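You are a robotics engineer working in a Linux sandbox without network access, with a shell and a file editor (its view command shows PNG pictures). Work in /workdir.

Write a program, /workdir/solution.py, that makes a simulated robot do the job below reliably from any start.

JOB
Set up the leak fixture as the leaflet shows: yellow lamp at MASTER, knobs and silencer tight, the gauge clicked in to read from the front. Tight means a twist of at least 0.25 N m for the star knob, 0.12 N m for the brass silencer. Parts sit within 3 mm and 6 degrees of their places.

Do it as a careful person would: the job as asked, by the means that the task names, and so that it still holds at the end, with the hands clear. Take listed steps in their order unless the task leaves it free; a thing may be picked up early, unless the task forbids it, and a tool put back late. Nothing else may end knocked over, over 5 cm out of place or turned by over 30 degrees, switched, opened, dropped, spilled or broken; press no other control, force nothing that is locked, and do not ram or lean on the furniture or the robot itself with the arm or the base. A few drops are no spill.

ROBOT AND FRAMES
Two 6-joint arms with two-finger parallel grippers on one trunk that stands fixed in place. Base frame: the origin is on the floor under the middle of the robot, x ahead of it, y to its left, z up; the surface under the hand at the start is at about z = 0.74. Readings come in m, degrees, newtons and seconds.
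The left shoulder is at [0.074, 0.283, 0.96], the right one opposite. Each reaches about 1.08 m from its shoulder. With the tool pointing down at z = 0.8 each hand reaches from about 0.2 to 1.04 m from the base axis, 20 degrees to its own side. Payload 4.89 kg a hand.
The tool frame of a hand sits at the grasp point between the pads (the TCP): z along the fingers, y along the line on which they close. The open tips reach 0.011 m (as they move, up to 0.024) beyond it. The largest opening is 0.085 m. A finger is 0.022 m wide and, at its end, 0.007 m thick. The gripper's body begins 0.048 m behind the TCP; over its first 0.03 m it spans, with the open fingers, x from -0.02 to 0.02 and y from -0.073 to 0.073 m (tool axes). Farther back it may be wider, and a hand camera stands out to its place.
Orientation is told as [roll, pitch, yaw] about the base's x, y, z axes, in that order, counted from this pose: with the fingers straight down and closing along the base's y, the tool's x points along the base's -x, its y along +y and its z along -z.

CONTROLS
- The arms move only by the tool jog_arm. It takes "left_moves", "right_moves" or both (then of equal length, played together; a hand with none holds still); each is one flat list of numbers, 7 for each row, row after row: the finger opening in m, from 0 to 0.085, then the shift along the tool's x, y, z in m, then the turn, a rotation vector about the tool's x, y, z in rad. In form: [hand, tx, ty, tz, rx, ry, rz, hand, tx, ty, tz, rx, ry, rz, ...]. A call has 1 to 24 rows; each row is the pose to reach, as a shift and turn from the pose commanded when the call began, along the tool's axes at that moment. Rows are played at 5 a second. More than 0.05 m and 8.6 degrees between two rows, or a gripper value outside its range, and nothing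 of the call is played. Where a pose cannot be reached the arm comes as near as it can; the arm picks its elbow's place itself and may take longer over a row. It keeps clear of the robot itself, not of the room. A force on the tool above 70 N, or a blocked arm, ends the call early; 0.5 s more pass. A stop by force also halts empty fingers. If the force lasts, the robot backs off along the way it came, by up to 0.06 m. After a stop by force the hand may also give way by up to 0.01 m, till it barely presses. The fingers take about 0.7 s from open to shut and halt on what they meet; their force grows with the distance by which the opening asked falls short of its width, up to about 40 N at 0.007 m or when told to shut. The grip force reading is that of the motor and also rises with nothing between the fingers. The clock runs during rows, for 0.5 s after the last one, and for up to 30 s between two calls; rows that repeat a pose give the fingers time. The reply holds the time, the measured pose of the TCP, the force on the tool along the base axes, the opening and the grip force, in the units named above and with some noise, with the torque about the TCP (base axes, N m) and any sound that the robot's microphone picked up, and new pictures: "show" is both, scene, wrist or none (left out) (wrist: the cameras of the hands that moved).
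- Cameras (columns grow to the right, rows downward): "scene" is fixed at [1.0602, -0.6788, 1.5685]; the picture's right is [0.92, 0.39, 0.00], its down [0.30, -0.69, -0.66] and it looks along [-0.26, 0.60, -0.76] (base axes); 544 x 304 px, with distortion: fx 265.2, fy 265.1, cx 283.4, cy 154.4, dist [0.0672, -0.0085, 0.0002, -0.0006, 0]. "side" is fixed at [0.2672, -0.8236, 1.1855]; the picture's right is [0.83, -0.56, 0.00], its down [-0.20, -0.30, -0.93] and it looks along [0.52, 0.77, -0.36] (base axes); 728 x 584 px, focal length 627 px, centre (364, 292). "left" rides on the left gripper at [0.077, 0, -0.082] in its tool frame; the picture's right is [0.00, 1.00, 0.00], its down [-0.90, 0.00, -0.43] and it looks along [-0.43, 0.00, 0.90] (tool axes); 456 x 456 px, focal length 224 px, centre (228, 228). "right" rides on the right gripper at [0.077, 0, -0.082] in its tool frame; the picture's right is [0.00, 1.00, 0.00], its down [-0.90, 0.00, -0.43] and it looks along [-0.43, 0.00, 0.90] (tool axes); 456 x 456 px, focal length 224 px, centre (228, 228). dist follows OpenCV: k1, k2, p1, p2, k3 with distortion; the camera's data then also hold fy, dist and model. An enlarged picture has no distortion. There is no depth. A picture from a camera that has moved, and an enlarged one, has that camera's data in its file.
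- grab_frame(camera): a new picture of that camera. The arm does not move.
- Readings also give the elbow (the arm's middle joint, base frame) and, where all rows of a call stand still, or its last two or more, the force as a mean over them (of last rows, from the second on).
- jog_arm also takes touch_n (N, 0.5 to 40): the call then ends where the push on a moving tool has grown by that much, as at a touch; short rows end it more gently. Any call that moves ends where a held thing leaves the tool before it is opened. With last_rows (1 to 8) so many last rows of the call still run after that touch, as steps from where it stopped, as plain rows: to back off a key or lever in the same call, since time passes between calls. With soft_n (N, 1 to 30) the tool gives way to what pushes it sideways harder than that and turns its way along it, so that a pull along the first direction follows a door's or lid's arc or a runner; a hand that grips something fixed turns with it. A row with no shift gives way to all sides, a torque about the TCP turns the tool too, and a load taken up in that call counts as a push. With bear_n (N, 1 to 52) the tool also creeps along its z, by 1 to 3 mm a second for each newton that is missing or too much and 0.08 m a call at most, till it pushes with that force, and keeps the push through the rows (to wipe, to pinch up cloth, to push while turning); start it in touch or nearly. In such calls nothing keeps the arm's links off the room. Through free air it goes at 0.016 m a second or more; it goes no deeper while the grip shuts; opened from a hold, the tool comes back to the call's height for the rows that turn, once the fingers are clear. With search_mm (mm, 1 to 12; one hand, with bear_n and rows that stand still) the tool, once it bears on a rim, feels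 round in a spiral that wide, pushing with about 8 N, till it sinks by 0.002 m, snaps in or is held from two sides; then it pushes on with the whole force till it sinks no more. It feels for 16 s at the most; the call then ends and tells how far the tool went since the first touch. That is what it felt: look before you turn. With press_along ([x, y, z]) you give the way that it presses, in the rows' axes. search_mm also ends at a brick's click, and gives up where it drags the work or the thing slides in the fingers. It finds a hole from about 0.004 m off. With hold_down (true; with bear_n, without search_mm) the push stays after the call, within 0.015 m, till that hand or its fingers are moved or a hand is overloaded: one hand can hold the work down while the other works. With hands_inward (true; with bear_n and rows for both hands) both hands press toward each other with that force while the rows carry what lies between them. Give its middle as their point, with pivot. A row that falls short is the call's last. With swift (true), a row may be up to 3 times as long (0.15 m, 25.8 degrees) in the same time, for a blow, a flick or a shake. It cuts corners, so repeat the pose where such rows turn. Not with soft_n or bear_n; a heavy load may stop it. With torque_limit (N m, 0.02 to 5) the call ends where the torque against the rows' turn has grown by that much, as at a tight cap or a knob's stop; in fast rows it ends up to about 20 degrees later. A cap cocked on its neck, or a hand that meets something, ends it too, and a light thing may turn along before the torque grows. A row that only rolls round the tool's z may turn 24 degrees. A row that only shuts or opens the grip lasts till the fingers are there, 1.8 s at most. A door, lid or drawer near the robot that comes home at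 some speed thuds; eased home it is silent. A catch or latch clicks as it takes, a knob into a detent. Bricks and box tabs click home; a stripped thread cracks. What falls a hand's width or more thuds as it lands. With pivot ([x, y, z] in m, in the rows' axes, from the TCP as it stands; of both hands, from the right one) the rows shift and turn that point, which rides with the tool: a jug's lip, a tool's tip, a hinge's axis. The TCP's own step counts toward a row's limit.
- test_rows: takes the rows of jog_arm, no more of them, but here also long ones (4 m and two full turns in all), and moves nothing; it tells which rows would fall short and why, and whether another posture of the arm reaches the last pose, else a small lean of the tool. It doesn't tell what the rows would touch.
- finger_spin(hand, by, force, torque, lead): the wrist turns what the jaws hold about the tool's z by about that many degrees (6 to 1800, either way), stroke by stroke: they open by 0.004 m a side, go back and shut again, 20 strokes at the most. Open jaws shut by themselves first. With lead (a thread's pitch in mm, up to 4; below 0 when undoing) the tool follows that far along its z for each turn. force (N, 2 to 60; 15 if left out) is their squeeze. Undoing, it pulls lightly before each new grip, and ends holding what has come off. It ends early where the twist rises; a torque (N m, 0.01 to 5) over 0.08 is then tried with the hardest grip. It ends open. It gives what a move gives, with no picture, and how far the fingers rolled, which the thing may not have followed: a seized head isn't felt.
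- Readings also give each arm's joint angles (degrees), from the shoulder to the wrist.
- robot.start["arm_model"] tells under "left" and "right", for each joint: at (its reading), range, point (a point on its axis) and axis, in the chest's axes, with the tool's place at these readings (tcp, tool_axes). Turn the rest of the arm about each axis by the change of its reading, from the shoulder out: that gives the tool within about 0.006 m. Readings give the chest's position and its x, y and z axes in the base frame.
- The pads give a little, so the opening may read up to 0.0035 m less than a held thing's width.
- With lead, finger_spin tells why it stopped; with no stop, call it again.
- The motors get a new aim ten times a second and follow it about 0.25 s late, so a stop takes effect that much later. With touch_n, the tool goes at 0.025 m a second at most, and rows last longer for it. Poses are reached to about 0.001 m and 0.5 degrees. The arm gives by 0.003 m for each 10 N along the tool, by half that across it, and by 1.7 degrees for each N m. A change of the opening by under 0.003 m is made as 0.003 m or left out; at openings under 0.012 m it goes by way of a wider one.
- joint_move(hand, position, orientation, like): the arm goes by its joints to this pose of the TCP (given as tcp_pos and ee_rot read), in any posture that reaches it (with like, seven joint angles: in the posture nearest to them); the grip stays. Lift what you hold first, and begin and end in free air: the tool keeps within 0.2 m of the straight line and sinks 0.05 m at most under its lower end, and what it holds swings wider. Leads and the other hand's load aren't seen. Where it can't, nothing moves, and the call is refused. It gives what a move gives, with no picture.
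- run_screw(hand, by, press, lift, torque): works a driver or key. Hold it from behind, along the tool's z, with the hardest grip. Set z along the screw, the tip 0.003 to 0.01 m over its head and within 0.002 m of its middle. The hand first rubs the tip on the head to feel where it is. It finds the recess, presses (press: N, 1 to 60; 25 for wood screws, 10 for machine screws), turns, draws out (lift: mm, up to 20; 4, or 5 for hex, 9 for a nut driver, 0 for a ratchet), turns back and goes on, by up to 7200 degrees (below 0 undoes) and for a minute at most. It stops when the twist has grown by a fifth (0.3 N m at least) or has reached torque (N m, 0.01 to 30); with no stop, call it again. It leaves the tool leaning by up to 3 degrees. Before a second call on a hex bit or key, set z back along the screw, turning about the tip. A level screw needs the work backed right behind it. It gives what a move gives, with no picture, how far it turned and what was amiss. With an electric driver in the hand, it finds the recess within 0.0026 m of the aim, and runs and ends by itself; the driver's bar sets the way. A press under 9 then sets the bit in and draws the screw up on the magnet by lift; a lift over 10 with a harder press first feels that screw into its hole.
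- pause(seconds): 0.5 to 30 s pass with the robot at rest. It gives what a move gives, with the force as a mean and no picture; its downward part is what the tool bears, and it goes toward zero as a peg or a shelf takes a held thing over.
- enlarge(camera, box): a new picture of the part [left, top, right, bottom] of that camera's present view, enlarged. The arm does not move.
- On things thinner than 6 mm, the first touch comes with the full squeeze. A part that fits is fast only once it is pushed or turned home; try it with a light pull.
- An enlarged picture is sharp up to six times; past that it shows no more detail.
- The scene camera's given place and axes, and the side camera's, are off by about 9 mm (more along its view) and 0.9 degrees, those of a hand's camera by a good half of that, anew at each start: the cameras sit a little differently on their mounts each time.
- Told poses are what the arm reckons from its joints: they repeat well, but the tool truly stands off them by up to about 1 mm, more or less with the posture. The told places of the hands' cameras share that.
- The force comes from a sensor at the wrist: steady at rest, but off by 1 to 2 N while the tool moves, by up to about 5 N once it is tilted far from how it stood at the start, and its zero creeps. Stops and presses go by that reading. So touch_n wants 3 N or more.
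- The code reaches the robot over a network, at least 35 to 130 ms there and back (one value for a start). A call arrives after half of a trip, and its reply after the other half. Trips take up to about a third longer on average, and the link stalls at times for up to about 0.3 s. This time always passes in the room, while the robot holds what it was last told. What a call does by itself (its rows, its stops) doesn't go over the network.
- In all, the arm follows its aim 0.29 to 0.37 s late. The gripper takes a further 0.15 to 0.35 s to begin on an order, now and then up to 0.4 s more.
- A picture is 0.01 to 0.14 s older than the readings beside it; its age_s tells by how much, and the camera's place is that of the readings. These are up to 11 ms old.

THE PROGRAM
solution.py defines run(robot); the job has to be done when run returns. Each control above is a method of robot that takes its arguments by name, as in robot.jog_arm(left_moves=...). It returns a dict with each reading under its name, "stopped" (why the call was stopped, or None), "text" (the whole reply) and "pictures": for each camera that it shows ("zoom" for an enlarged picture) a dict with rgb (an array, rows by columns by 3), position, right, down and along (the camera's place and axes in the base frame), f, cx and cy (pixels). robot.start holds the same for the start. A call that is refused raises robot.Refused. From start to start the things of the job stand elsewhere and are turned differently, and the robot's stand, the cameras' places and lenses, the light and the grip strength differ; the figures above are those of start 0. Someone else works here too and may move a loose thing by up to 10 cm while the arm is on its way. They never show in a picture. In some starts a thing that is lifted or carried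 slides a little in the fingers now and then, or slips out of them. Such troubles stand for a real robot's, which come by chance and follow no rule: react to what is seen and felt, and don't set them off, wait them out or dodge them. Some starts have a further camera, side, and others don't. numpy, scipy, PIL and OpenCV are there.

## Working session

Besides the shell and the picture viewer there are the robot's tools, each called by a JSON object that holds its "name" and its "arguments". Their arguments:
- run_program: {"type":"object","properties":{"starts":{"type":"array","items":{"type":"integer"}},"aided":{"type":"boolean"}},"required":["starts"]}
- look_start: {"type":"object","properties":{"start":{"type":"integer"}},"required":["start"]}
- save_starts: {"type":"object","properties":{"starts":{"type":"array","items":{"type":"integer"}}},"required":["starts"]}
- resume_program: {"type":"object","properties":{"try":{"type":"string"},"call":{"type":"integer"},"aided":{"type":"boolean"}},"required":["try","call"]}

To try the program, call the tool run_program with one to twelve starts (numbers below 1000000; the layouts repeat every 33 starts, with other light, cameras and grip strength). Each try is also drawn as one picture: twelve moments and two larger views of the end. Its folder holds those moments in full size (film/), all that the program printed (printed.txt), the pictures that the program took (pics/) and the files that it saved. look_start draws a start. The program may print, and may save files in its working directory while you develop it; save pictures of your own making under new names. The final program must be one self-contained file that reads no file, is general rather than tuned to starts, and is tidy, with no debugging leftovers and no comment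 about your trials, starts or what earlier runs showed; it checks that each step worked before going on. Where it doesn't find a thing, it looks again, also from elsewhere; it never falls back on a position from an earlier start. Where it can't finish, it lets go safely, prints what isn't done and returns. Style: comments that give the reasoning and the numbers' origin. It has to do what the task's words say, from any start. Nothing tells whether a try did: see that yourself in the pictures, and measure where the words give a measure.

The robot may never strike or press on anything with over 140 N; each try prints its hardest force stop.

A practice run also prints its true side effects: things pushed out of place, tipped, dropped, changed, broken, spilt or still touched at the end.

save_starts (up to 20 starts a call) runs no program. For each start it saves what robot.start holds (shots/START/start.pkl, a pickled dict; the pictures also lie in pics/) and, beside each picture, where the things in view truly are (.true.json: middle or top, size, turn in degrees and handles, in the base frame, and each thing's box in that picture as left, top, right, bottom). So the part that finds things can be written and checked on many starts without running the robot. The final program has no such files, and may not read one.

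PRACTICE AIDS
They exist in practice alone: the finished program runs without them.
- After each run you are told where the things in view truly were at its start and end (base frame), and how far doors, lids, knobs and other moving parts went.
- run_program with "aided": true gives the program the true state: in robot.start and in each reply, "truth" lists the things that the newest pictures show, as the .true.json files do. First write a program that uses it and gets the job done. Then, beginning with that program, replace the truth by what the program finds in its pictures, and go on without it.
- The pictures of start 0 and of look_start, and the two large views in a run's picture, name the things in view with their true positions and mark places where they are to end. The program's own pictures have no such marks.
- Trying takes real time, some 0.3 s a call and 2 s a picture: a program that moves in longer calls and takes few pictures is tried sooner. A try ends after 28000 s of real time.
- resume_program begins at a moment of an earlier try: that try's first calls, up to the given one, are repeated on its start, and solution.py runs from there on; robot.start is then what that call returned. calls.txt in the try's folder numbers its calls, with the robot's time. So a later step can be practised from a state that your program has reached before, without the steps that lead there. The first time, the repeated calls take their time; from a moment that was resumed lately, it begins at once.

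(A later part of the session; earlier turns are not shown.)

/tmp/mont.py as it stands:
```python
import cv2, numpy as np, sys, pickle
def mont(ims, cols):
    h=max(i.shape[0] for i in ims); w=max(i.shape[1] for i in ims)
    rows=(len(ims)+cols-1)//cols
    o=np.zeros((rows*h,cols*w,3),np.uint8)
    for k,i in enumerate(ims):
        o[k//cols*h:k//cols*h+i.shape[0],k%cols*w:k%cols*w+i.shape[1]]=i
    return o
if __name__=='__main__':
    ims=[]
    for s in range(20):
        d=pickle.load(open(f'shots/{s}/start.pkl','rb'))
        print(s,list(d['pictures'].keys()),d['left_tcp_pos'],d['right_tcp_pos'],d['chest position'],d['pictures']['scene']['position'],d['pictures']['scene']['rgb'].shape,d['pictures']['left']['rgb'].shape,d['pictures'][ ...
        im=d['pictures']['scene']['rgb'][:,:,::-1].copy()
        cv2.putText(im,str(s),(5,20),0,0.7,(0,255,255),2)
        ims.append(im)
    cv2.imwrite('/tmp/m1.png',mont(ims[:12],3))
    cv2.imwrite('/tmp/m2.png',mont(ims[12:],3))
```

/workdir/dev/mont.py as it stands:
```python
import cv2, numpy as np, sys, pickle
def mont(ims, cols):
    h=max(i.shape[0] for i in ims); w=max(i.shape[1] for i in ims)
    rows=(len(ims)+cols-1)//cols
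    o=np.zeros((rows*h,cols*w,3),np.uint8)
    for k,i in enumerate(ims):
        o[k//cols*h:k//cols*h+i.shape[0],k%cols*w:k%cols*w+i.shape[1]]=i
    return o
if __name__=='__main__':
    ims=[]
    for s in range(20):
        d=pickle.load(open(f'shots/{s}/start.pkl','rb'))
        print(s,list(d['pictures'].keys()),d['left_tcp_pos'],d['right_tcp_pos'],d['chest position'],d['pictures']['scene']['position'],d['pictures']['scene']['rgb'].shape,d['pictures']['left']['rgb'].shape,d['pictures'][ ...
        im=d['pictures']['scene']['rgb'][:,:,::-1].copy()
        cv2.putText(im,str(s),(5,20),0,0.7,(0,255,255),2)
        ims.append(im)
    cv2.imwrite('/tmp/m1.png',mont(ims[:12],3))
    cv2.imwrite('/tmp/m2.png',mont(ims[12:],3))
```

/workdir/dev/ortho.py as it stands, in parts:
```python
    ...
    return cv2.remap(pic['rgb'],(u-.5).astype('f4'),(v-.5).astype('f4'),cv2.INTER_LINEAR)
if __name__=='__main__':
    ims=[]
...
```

View /tmp/a.png

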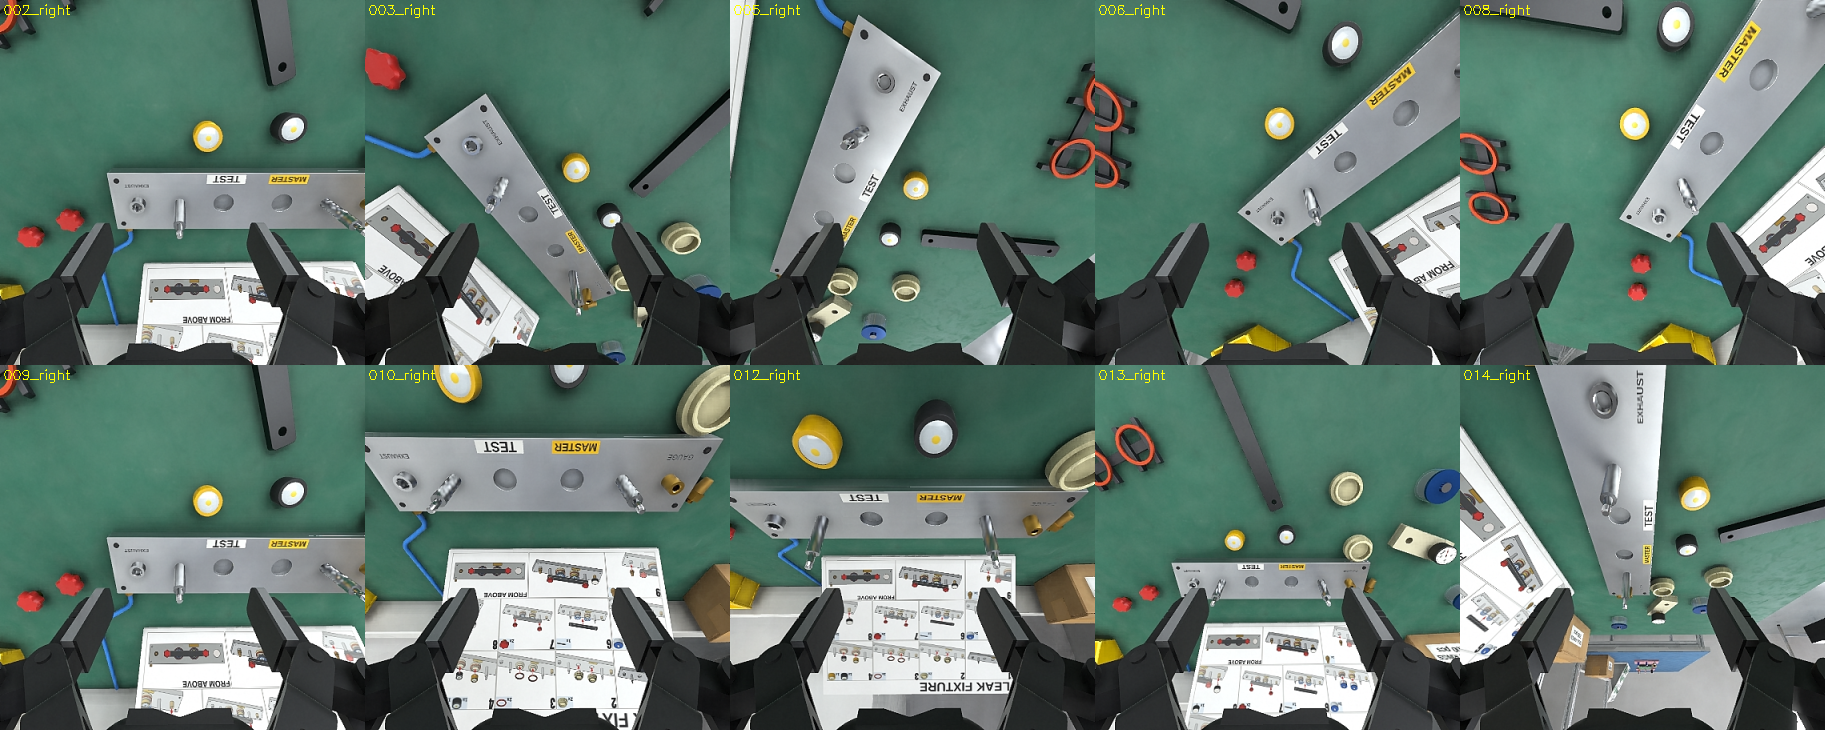

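```bash
cd /workdir/dev; cat > vt.py <<'E'
import numpy as np, cv2, json, glob, os, sys
from scipy.spatial.transform import Rotation as Rot
from mont import mont
def load(f):
    d=json.load(open(f[:-4]+'.json'))
    d={k:(np.array(v) if isinstance(v,list) else v) for k,v in d.items()}
    d['rgb']=cv2.imread(f)[:,:,::-1].copy(); d['file']=f
    return d
def corr(pic,he):
    M=np.array([pic['right'],pic['down'],pic['along']])
    U,_,Vt=np.linalg.svd(M); M=U@Vt
    q=dict(pic); q['position']=pic['position']+M.T@he[:3]
    M=Rot.from_rotvec(he[3:6]).as_matrix()@M
    q['right'],q['down'],q['along']=M
    return q
def proj(pic,P):
    d=np.asarray(P,float)-pic['position']; z=d@pic['along']
    return np.stack([pic['cx']+pic['f']*(d@pic['right'])/z,pic['cy']+pic['f']*(d@pic['down'])/z],-1)
def ortho(pic,z,x0,x1,y0,y1,res,grid=None):
    xs=np.arange(x1-res/2,x0,-res); ys=np.arange(y1-res/2,y0,-res)
    X,Y=np.meshgrid(xs,ys,indexing='ij'); P=np.stack([X,Y,np.full_like(X,z)],-1)
    uv=proj(pic,P)-.5
    o=cv2.remap(pic['rgb'],uv[...,0].astype('f4'),uv[...,1].astype('f4'),cv2.INTER_CUBIC)[:,:,::-1].copy()
    if grid:
        for x in np.arange(np.ceil(x0/grid)*grid,x1,grid):
            r=int((x1-x)/res); cv2.line(o,(0,r),(8,r),(0,255,255)); cv2.putText(o,f'{x:.2f}',(10,r+4),0,.35,(0,255,255))
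        for y in np.arange(np.ceil(y0/grid)*grid,y1,grid):
            r=int((y1-y)/res); cv2.line(o,(r,0),(r,8),(0,255,255)); cv2.putText(o,f'{y:.2f}',(r-12,20),0,.35,(0,255,255))
    return o
E
python3 -c "
from vt import *
D='../runs/005_start0/pics/'
ims=[ortho(load(D+f+'.png'),0.76,0.82,0.96,-0.28,0.2,0.0003,0.02) for f in ('010_right','048_left','013_right')]
cv2.imwrite('/tmp/a.png',mont(ims,1))"
```

```text
(no output)
```

View /tmp/a.png

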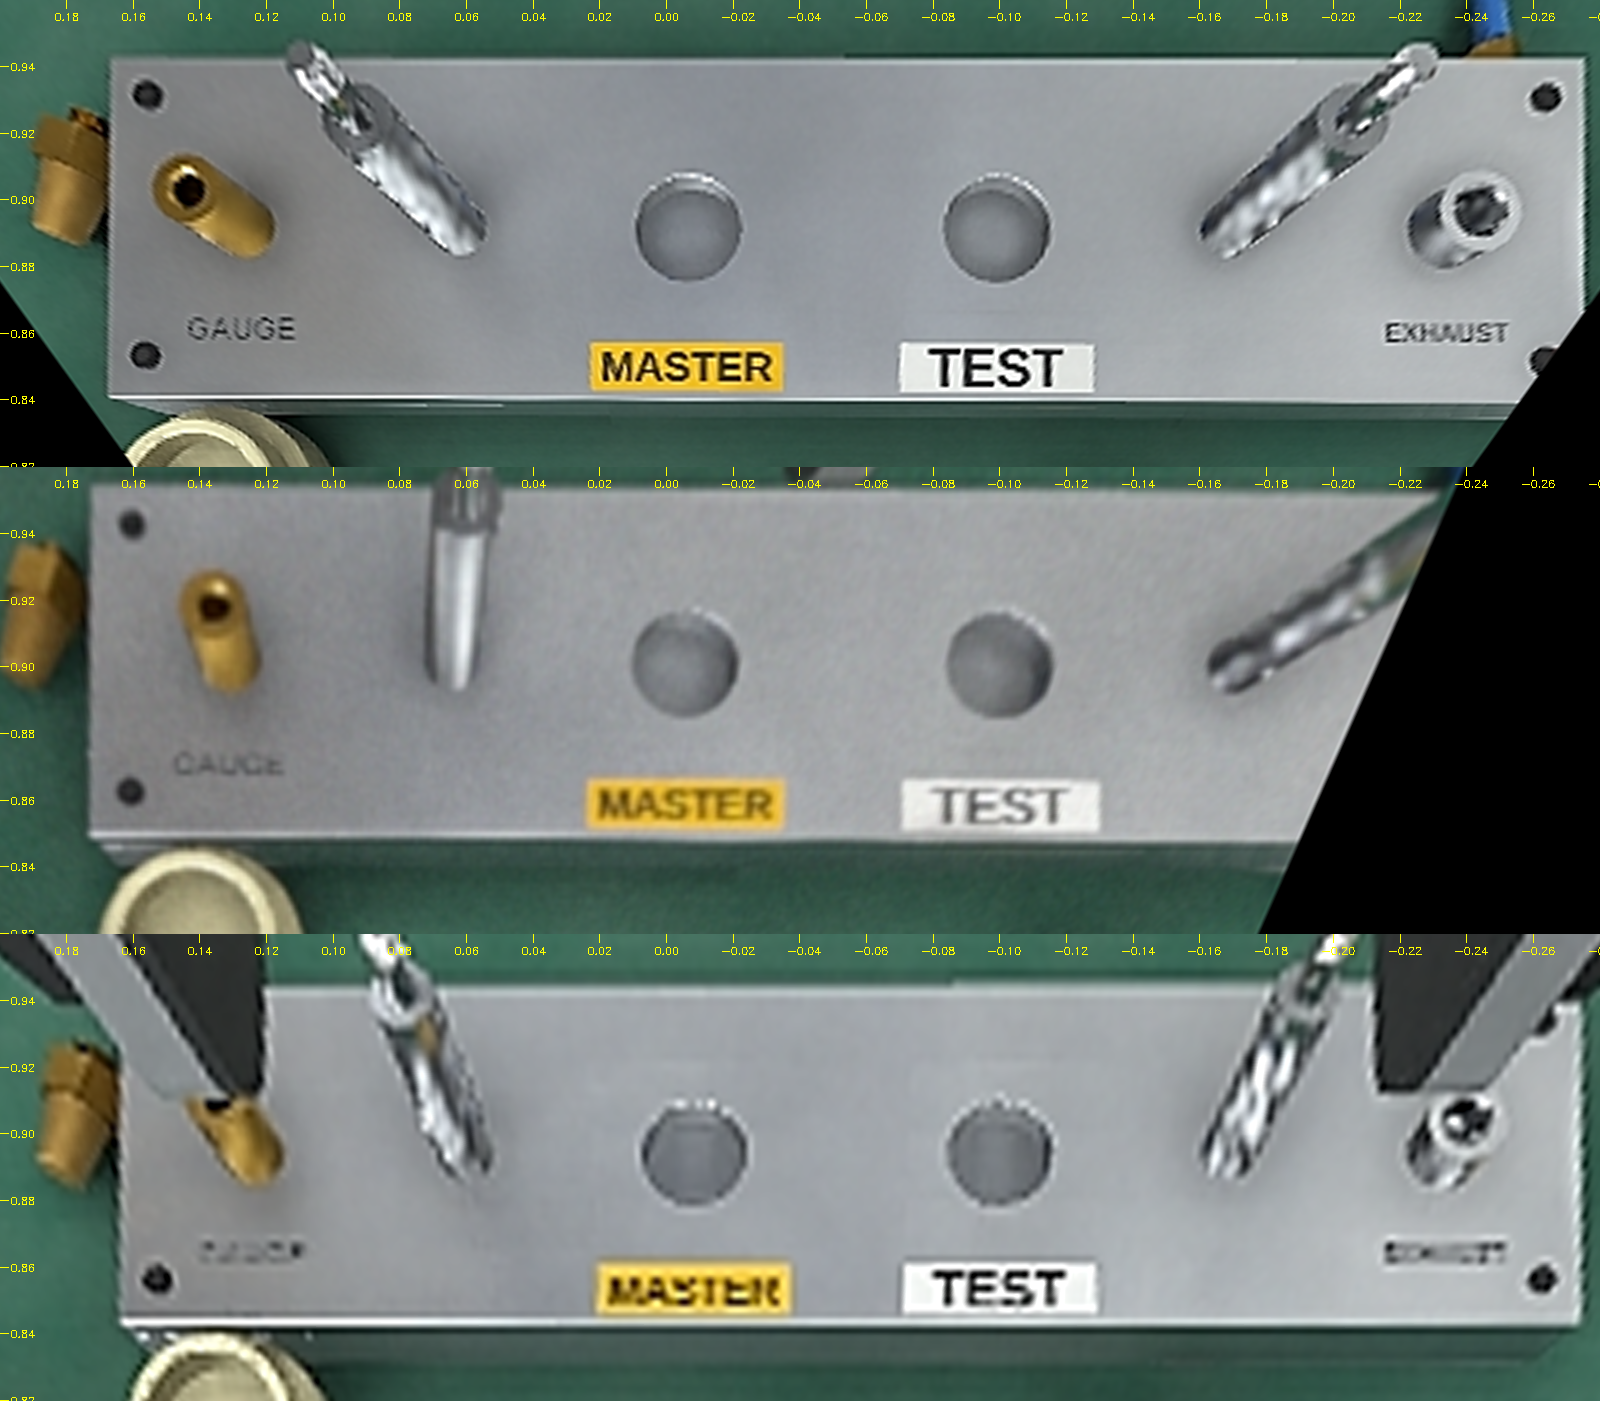

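```bash
cd /workdir/dev; cat > ba.py <<'E'
from vt import *
from scipy.optimize import least_squares
def channel(pic,name):
    c=pic.setdefault('_c',{})
    if name not in c:
        im=cv2.GaussianBlur(pic['rgb'].astype('f4'),(0,0),0.7); r,g,b=im[...,0],im[...,1],im[...,2]
        s=r+g+b+30
        c[name]={'dark':lambda:-(r+g+b)/3,'bright':lambda:(r+g+b)/3,'yellow':lambda:(r+g)/2-b,'red':lambda:r-g,'r':lambda:r,'blue':lambda:b-(r+g)/2,'notgreen':lambda:(r+b)/2-g,'rb':lambda:r-b}[name]()
    return c[name]
def edges(S,uv,n,reach):
    o=np.arange(-reach-1,reach+1.01,0.25)
    t=np.stack([-n[:,1],n[:,0]],1)
    prof=0
    for k in(-1,0,1):
        q=(uv+k*0.7*t)[:,None]+o[None,:,None]*n[:,None]-.5
        prof=prof+cv2.remap(S,q[...,0].astype('f4'),q[...,1].astype('f4'),cv2.INTER_CUBIC,borderMode=cv2.BORDER_REPLICATE)/3
    g=prof[:,:-4]-prof[:,4:]; o=o[2:-2]
    k=np.argmax(g[:,1:-1],1)+1; i=np.arange(len(k))
    a,b,c=g[i,k-1],g[i,k],g[i,k+1]
    ok=(b>=a)&(b>=c)
    return o[k]+0.25*np.clip(0.5*(a-c)/np.minimum(a-2*b+c,-1e-6),-1,1),b*ok
def circle(x,y,z,r,n=24):
    a=np.arange(n)*2*np.pi/n; d=np.stack([np.cos(a),np.sin(a),0*a],1)
    return np.array([x,y,z])+r*d,d
def rect(x,y,z,hx,hy,nx=4,ny=12):
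    P=[];N=[]
    for s in(-1,1):
        for t in np.linspace(-1,1,nx+2)[1:-1]: P.append([x+t*hx,y+s*hy,z]);N.append([0,s,0])
        for t in np.linspace(-1,1,ny+2)[1:-1]: P.append([x+s*hx,y+t*hy,z]);N.append([s,0,0])
    return np.array(P),np.array(N,float)
def fit(pics,model,p0,free,reaches=(6,4,3,2,2),vis=None,prior=None,verbose=True):
    """model(p,pic)->(pic', [(P,N,chan,minstrength)])"""
    p=dict(p0)
    for reach in reaches:
        obs=[]
        for pic in pics:
            q,cs=model(p,pic); L=[]
            for P,N,ch,thr in cs:
                uv=proj(q,P); T=proj(q,P+1e-4*np.cross([0,0,1.],N))-uv; o=proj(q,P+1e-4*N)-uv
                n=np.stack([T[:,1],-T[:,0]],1); n/=np.linalg.norm(n,axis=1)[:,None]; n*=np.sign((n*o).sum(1))[:,None]
                rr=reach*max(1,(q['f']/224.3)**.5)
                d,s=edges(channel(pic,ch),uv,n,rr)
                ok=(uv>3).all(1)&(uv<453).all(1)&(s>thr)&((P-q['position'])@q['along']>0.02)
                if vis: ok&=vis(q,P,uv)
                L.append((ok,uv+d[:,None]*n,n))
            obs.append(L)
        def res(x,split=False):
            pp=dict(p); pp.update(zip(free,x)); R=[]
            for pic,L in zip(pics,obs):
                q,cs=model(pp,pic)
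                R.append(np.concatenate([((proj(q,c[0][ok])-e[ok])*n[ok]).sum(1) for c,(ok,e,n) in zip(cs,L)])*(224.3/q['f'])**.5)
            if split: return R
            if prior: R.append(prior(pp))
            return np.concatenate(R)
        s=least_squares(res,[p[k] for k in free],loss='cauchy',f_scale=max(.25,reach/6),x_scale=1e-3,max_nfev=15)
        p.update(zip(free,s.x))
    R=res(s.x,True)
    if verbose: print('n',[len(r) for r in R],'\nmad',[round(float(np.median(abs(r))),2) if len(r) else None for r in R])
    return p
def fingers_free(q,P,uv):
    u=(uv[:,0]-q['cx'])/q['f']*224.3+228; v=(uv[:,1]-q['cy'])/q['f']*224.3+228
    return (v<265)|((u>150)&(u<305)&(v<415))
def he(p,pic): return np.array([p[pic['arm']+str(i)] for i in range(6)])
def plate_model(p,pic):
    q=corr(pic,he(p,pic)); R=Rot.from_euler('z',p['yaw']).as_matrix(); o=np.array([p['x'],p['y'],p['z']])
    cs=[]
    for sx in(-1,1):
        for sy in(-1,1): cs.append((*circle(sx*p['sx'],sy*p['sy'],p['sz'],p['sr'],16),'dark',12))
    cs.append((*rect(p['lx'],p['ly'],0,p['lhx'],p['lhy']),'yellow',12))
    cs.append((*rect(p['lx'],-p['ly'],0,p['lhx'],p['lhy']),'bright',6))
    return q,[(P@R.T+o,N@R.T,ch,t) for P,N,ch,t in cs]
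def loadrun(D,arm0=None):
    pics=[];arm=None
    for f in sorted(glob.glob(D+'/*.png')):
        b=os.path.basename(f)
        if b.startswith('000') or 'scene' in b or 'side' in b: continue
        if 'left' in b: arm='left'
        if 'right' in b: arm='right'
        p=load(f); p['arm']=arm; p['id']=int(b[:3]); pics.append(p)
    return pics
if __name__=='__main__':
    pics=[p for p in loadrun('../runs/005_start0/pics') if p['id'] not in (6,45)]
    p=dict(x=.893,y=-.053,z=.765,yaw=0,sx=.038,sy=.204,sz=0.0008,sr=.004,lx=-.041,ly=.045,lhx=.007,lhy=.028)
    H=[a+str(i) for a in('left','right') for i in range(6)]
    for k in H:p[k]=0
    p['left0']=0;p['left1']=-0.004;p['right1']=0.003
    prior=lambda p:np.array([p[k]/(.005 if int(k[-1])<3 else .01) for k in H])*.3
    p=fit(pics,plate_model,p,['x','y','z','yaw']+H,(8,8,6),fingers_free,prior)
    p=fit(pics,plate_model,p,list(p),(4,3,2,1.5),fingers_free,prior)
    print({k:round(v*1000,2) for k,v in p.items()})
    json.dump(p,open('ba0.json','w'))
    D={q['id']:q for q in pics}
    ims=[ortho(corr(D[i],he(p,D[i])),p['z'],0.82,0.96,-0.28,0.2,0.0003,0.02) for i in (10,48,13)]
    cv2.imwrite('/tmp/a.png',mont(ims,1))
E
time python3 ba.py
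```

```text
n [96, 119, 75, 95, 96, 118, 120, 96, 96, 65, 24, 91, 6, 96, 16, 64, 16, 81, 2, 80, 12, 106, 9, 114, 17, 93, 37, 96, 109, 67, 96, 94, 124, 124, 96, 123, 64, 32, 86, 4, 96, 18, 57, 27, 75, 0, 78, 16, 103, 30, 117, 17, 96, 44] 
mad [0.33, 0.58, 1.3, 0.45, 0.38, 0.39, 0.48, 0.43, 0.53, 0.8, 1.19, 0.43, 0.27, 0.29, 0.21, 0.34, 1.16, 0.28, 0.66, 0.39, 0.2, 0.66, 1.13, 0.73, 1.69, 0.62, 1.47, 0.26, 0.58, 0.62, 0.33, 0.23, 0.42, 0.43, 0.3, 0.29, 0.51, 1.05, 0.35, 0.25, 0.39, 0.16, 0.45, 1.25, 0.42, None, 0.63, 0.17, 0.54, 1.09, 0.26, 0.08, 0.32, 0.83]
n [96, 111, 61, 91, 87, 118, 117, 78, 84, 65, 25, 92, 6, 96, 16, 64, 16, 81, 2, 80, 12, 101, 10, 105, 18, 82, 33, 84, 96, 65, 96, 91, 126, 104, 96, 117, 64, 32, 86, 4, 96, 18, 56, 27, 75, 0, 67, 16, 100, 31, 105, 17, 84, 43] 
mad [0.15, 0.17, 0.18, 0.1, 0.15, 0.16, 0.19, 0.2, 0.2, 0.15, 0.49, 0.16, 0.3, 0.24, 0.19, 0.15, 0.75, 0.11, 0.31, 0.21, 0.16, 0.17, 0.23, 0.17, 0.09, 0.15, 0.05, 0.25, 0.23, 0.24, 0.26, 0.25, 0.18, 0.22, 0.28, 0.22, 0.36, 0.24, 0.21, 0.09, 0.24, 0.14, 0.3, 0.39, 0.31, None, 0.33, 0.23, 0.21, 0.27, 0.18, 0.56, 0.26, 0.13]
{'x': np.float64(890.26), 'y': np.float64(-50.26), 'z': np.float64(762.57), 'yaw': np.float64(0.19), 'sx': np.float64(37.97), 'sy': np.float64(202.76), 'sz': np.float64(0.5), 'sr': np.float64(4.0), 'lx': np.float64(-40.49), 'ly': np.float64(44.93), 'lhx': np.float64(7.02), 'lhy': np.float64(27.95), 'left0': np.float64(-4.25), 'left1': np.float64(-8.12), 'left2': np.float64(7.26), 'left3': np.float64(1.59), 'left4': np.float64(-1.12), 'left5': np.float64(3.43), 'right0': np.float64(0.53), 'right1': np.float64(-3.0), 'right2': np.float64(4.61), 'right3': np.float64(3.6), 'right4': np.float64(-7.29), 'right5': np.float64(0.93)}
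real	0m14.890s
user	0m18.573s
sys	0m0.307s
```

```bash
cd /workdir/dev; cat > ba2.py <<'E'
from ba import *
pics=[p for p in loadrun('../runs/005_start0/pics') if p['id'] not in (6,45)]
p=json.load(open('ba0.json'))
H=[a+str(i) for a in('left','right') for i in range(6)]
def m2(p,pic):
    q,cs=plate_model(p,pic); a=pic['arm']
    s=q['f']/224.3
    q['f']=q['f']*(1+p[a+'f']); q['cx']+=p[a+'cx']*s*1000; q['cy']+=p[a+'cy']*s*1000
    q['position']=q['position']+(np.array([p['dx'],p['dy'],p['dz']]) if a=='left' else 0)
    return q,cs
for k in('leftf','rightf','leftcx','leftcy','rightcx','rightcy','dx','dy','dz'): p[k]=0
p=fit(pics,m2,p,[k for k in p if k[-2:] not in('cx','cy') and k[-1]!='f'],(2,1.5),fingers_free)
print({k:round(float(v)*1000,2) for k,v in p.items()})
json.dump(p,open('ba1.json','w'))
p2=fit(pics,m2,p,list(p),(2,1.5),fingers_free)
print({k:round(float(v)*1000,2) for k,v in p2.items()})
for q in pics:
    if q['f']<230:
        r=fit([q],m2,p,['x','y','z'],(2,1.5),fingers_free,verbose=False)
        print(q['id'],q['arm'],np.round([(r[k]-p[k])*1000 for k in('x','y','z')],2))
E
time python3 ba2.py
```

```text
n [96, 111, 61, 90, 86, 118, 117, 78, 84, 65, 25, 92, 6, 96, 16, 64, 16, 81, 2, 80, 12, 101, 10, 106, 18, 82, 33, 84, 95, 65, 95, 91, 126, 104, 96, 116, 64, 32, 86, 4, 96, 18, 56, 27, 75, 0, 67, 16, 97, 30, 105, 17, 84, 43] 
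mad [0.15, 0.18, 0.2, 0.1, 0.15, 0.19, 0.19, 0.18, 0.19, 0.12, 0.49, 0.19, 0.4, 0.15, 0.04, 0.18, 0.66, 0.16, 0.42, 0.2, 0.09, 0.15, 0.25, 0.14, 0.05, 0.12, 0.08, 0.2, 0.22, 0.24, 0.21, 0.22, 0.19, 0.22, 0.25, 0.21, 0.35, 0.28, 0.24, 0.18, 0.22, 0.04, 0.32, 0.31, 0.31, None, 0.26, 0.45, 0.2, 0.22, 0.18, 0.59, 0.25, 0.1]
{'x': 890.34, 'y': -50.14, 'z': 762.43, 'yaw': -0.13, 'sx': 37.99, 'sy': 202.93, 'sz': 0.43, 'sr': 4.0, 'lx': -40.52, 'ly': 44.98, 'lhx': 7.03, 'lhy': 27.99, 'left0': -4.2, 'left1': -7.95, 'left2': 7.0, 'left3': 1.37, 'left4': -0.59, 'left5': 3.29, 'right0': 0.34, 'right1': -3.06, 'right2': 4.6, 'right3': 3.67, 'right4': -7.92, 'right5': 0.37, 'leftf': 0.0, 'rightf': 0.0, 'leftcx': 0.0, 'leftcy': 0.0, 'rightcx': 0.0, 'rightcy': 0.0, 'dx': 0.15, 'dy': 0.28, 'dz': -0.35}
n [96, 111, 61, 90, 88, 118, 118, 80, 84, 65, 25, 92, 6, 96, 16, 64, 16, 81, 2, 80, 12, 102, 10, 106, 18, 82, 33, 84, 99, 65, 95, 91, 126, 104, 96, 117, 64, 32, 86, 4, 96, 18, 56, 27, 75, 0, 68, 16, 95, 30, 105, 17, 84, 43] 
mad [0.15, 0.18, 0.16, 0.1, 0.14, 0.13, 0.19, 0.18, 0.2, 0.13, 0.49, 0.21, 0.42, 0.15, 0.05, 0.15, 0.62, 0.14, 0.43, 0.2, 0.11, 0.16, 0.25, 0.16, 0.06, 0.13, 0.08, 0.21, 0.22, 0.23, 0.2, 0.21, 0.18, 0.22, 0.27, 0.21, 0.35, 0.28, 0.22, 0.07, 0.2, 0.03, 0.32, 0.34, 0.3, None, 0.28, 0.5, 0.19, 0.23, 0.18, 0.62, 0.25, 0.1]
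{'x': 890.34, 'y': -50.17, 'z': 762.34, 'yaw': -0.21, 'sx': 38.0, 'sy': 202.91, 'sz': 0.39, 'sr': 4.0, 'lx': -40.53, 'ly': 44.96, 'lhx': 7.03, 'lhy': 27.98, 'left0': -4.16, 'left1': -7.91, 'left2': 6.92, 'left3': 2.02, 'left4': -0.85, 'left5': 3.26, 'right0': 0.34, 'right1': -3.05, 'right2': 3.75, 'right3': 6.27, 'right4': -7.55, 'right5': 0.4, 'leftf': 0.11, 'rightf': 3.66, 'leftcx': 0.1, 'leftcy': 0.19, 'rightcx': -0.08, 'rightcy': 0.66, 'dx': 0.16, 'dy': 0.22, 'dz': -0.47}
2 right [ 0.11 -0.04  0.08]
3 right [-0.04 -0.11  0.03]
5 right [-0.14 -0.07 -0.  ]
8 right [-0.05 -0.03  0.21]
9 right [ 0.02 -0.    0.16]
10 right [-0.15 -0.02 -0.1 ]
12 right [-0.07 -0.09  0.09]
13 right [-0.43 -0.11  0.03]
14 right [ 0.25  0.5  -0.32]
16 right [ 0.07  0.11 -0.  ]
18 right [-0.17  0.05 -0.1 ]
21 right [0.08 0.1  0.05]
23 right [ 0.15 -0.04 -0.04]
25 right [ 0.27 -0.08 -0.22]
28 right [-0.06 -0.31 -0.02]
30 right [-0.06 -0.01  0.1 ]
33 right [ 0.1   0.   -0.11]
35 right [ 0.07  0.32 -0.18]
40 left [ 0.15  0.14 -0.33]
42 left [-0.05 -0.07  0.37]
43 left [ 0.09 -0.23 -0.1 ]
47 left [-0.07  0.1   0.16]
48 left [-0.12  0.02 -0.17]
49 left [ 0.02 -0.08 -0.09]
51 left [-0.08 -0.06 -0.04]
52 left [-0.53 -0.3   0.47]
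53 left [-0.15  0.22  0.42]
55 left [ 0.64 -0.08 -0.5 ]
57 left [ 0.11  0.02 -0.09]
60 left [-0.05 -0.02 -0.07]
62 left [-0.25 -0.18 -0.09]
64 left [-0.09 -0.06  0.33]
67 left [ 0.07 -0.3   0.02]
69 left [ 0.11 -0.1   0.23]
72 left [-0.02  0.25  0.17]
74 left [ 0.25 -0.16 -0.11]
real	0m12.983s
user	0m15.375s
sys	0m0.100s
```

```bash
cd /workdir/dev; cat > ba3.py <<'E'
from ba import *
p0=json.load(open('ba1.json'))
pics={q['id']:corr(q,he(p0,q)) for q in loadrun('../runs/005_start0/pics')}
pics4={q['id']:corr(q,he(p0,q)) for q in loadrun('../runs/004_start0/pics')}
def overlay(q,circs,scale=1):
    im=cv2.resize(q['rgb'][:,:,::-1],None,fx=scale,fy=scale,interpolation=cv2.INTER_CUBIC)
    for c in circs:
        uv=proj(q,circle(*c,40)[0])*scale-.5
        for a in uv:
            if abs(a).max()<5000: cv2.circle(im,tuple(np.round(a*8).astype(int)),6,(255,0,255),-1,cv2.LINE_AA,3)
    cv2.putText(im,str(q['id']),(3,14),0,.5,(0,255,255))
    return im
if __name__=='__main__':
    X,Y,Z=.89034,-.05014,.7622
    C=[]
    for s in(-1,1):
        C+=[(X,Y+s*.045,Z,.0155),(X,Y+s*.045,Z-.008,.0155),(X,Y+s*.114,Z,.008),(X,Y+s*.114,Z+.058,.008),(X,Y+s*.114,Z+.082,.003)]
    C+=[(X,Y+.175,Z,.009),(X,Y+.175,Z+.022,.009),(X,Y+.175,Z+.022,.004),(X,Y-.175,Z,.011),(X,Y-.175,Z+.012,.011),(X,Y-.175,Z+.012,.006)]
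    cv2.imwrite('/tmp/a.png',mont([overlay(pics[i],C) for i in (17,20,22,24,27,29,56,59,61,63,66,68)],4))
E
python3 ba3.py
```

```text
(no output)
```

View /tmp/a.png

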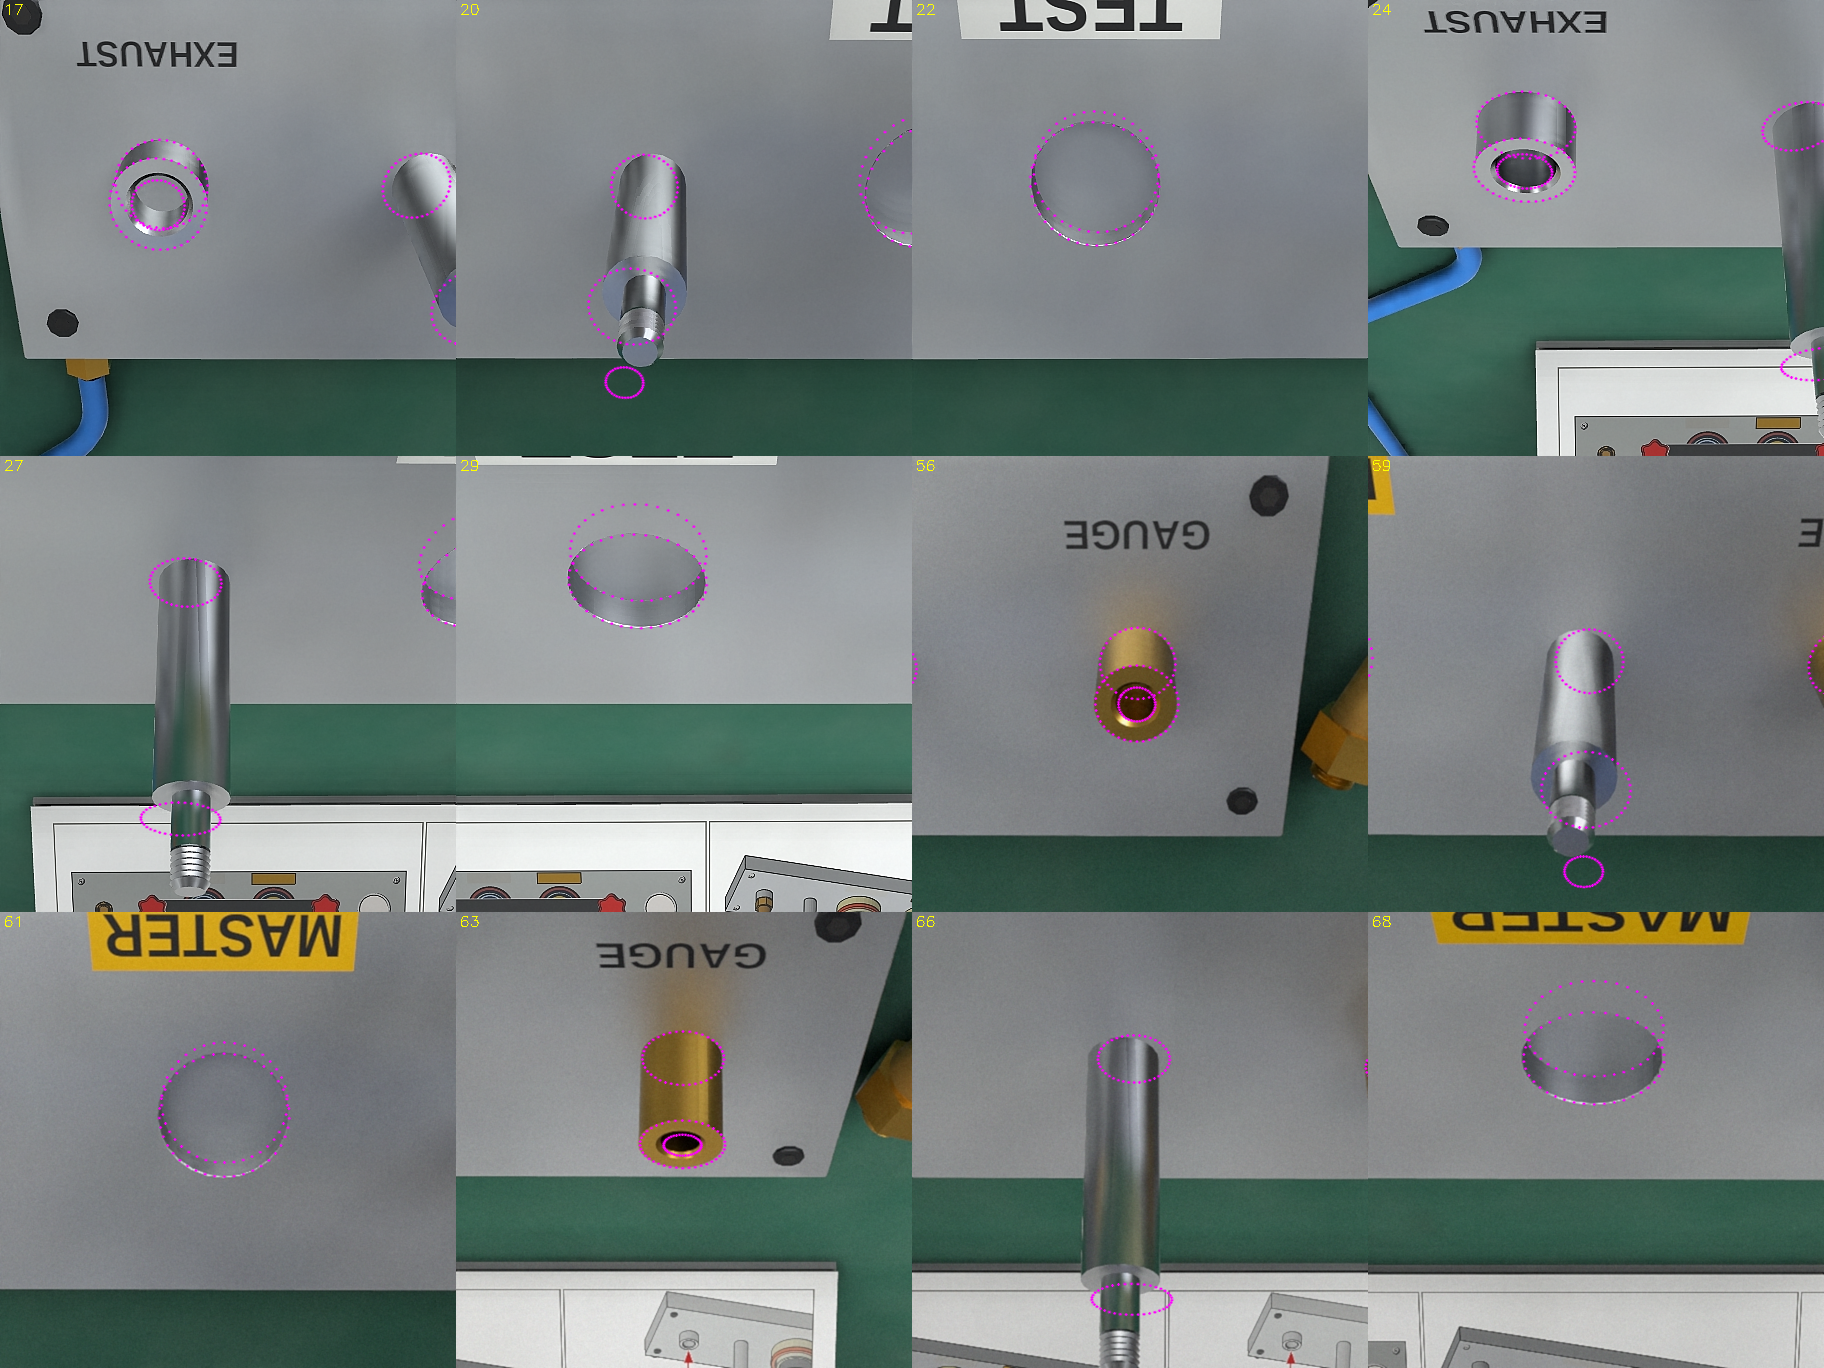

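```bash
cd /workdir/dev; cat > ba4.py <<'E'
from ba3 import *
X,Y,Z=.89034,-.05014,.7622
C=[]
for s in(-1,1):
    C+=[(X,Y+s*.112,Z,.008),(X,Y+s*.112,Z+.054,.008),(X,Y+s*.112,Z+.076,.0028),(X,Y+s*.112,Z+.067,.004)]
ims=[overlay(pics[i],C) for i in (20,27,34,59)]
T=.74
def two(ids,prof,c0,fitc):
    P=[pics4[i] for i in ids]
    def model(p,q): return q,[(*circle(p['x'],p['y'],T+p['z%d'%k],p['r%d'%k],60),ch,t) for k,(z,r,ch,t) in enumerate(fitc)]
    p=dict(x=c0[0],y=c0[1])
    for k,(z,r,ch,t) in enumerate(fitc): p['z%d'%k]=z;p['r%d'%k]=r
    p=fit(P,model,p,list(p),(5,3,2,1,1))
    print({k:round(float(v)*1000,2) for k,v in p.items()})
    return [overlay(q,[(p['x'],p['y'],T+z,r) for z,r in prof]) for q in P]
ims+=two((30,33),[(0,.0185),(.023,.0185),(.024,.0175),(.024,.014),(.026,.0035)],(.791,-.125),[(.0235,.0138,'blue',8)])
ims+=two((35,37),[(.017,.029),(.017,.026),(.0145,.030),(.0145,.025)],(.620,-.272),[(.0145,.030,'red',10)])
ims+=two((50,53),[(.006,.029),(.02,.029),(.02,.024),(.029,.024),(.03,.023),(.03,.0195),(.02,.0195)],(.688,.089),[(.03,.0195,'dark',1.5)])
ims+=two((55,57),[(0,.029),(0,.025),(.025,.029),(.03,.029),(.03,.008),(.036,.008)],(.682,.253),[(.036,.008,'r',8)])
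ims+=two((60,62),[(.048,.0192),(.047,.021),(.028,.021)],(.809,.294),[(.048,.019,'bright',20)])
ims+=two((40,42),[(0,.009),(.01,.0185),(.022,.0185),(.024,.0165),(.022,.0145)],(.927,-.342),[(.022,.0175,'red',20)])
cv2.imwrite('/tmp/a.png',mont(ims,4))
E
python3 ba4.py
```

```text
n [57, 60] 
mad [0.1, 0.12]
{'x': 790.7, 'y': -125.36, 'z0': 24.06, 'r0': 13.93}
n [47, 29] 
mad [0.39, 0.15]
{'x': 619.29, 'y': -272.34, 'z0': 17.05, 'r0': 29.69}
n [60, 60] 
mad [0.06, 0.07]
{'x': 688.51, 'y': 87.47, 'z0': 28.45, 'r0': 19.12}
n [60, 60] 
mad [0.15, 0.27]
{'x': 682.55, 'y': 252.96, 'z0': 36.72, 'r0': 8.0}
n [60, 60] 
mad [0.1, 0.11]
{'x': 809.69, 'y': 293.92, 'z0': 48.24, 'r0': 18.89}
n [9, 14] 
mad [0.26, 0.2]
{'x': 923.78, 'y': -341.16, 'z0': 23.83, 'r0': 17.44}
```

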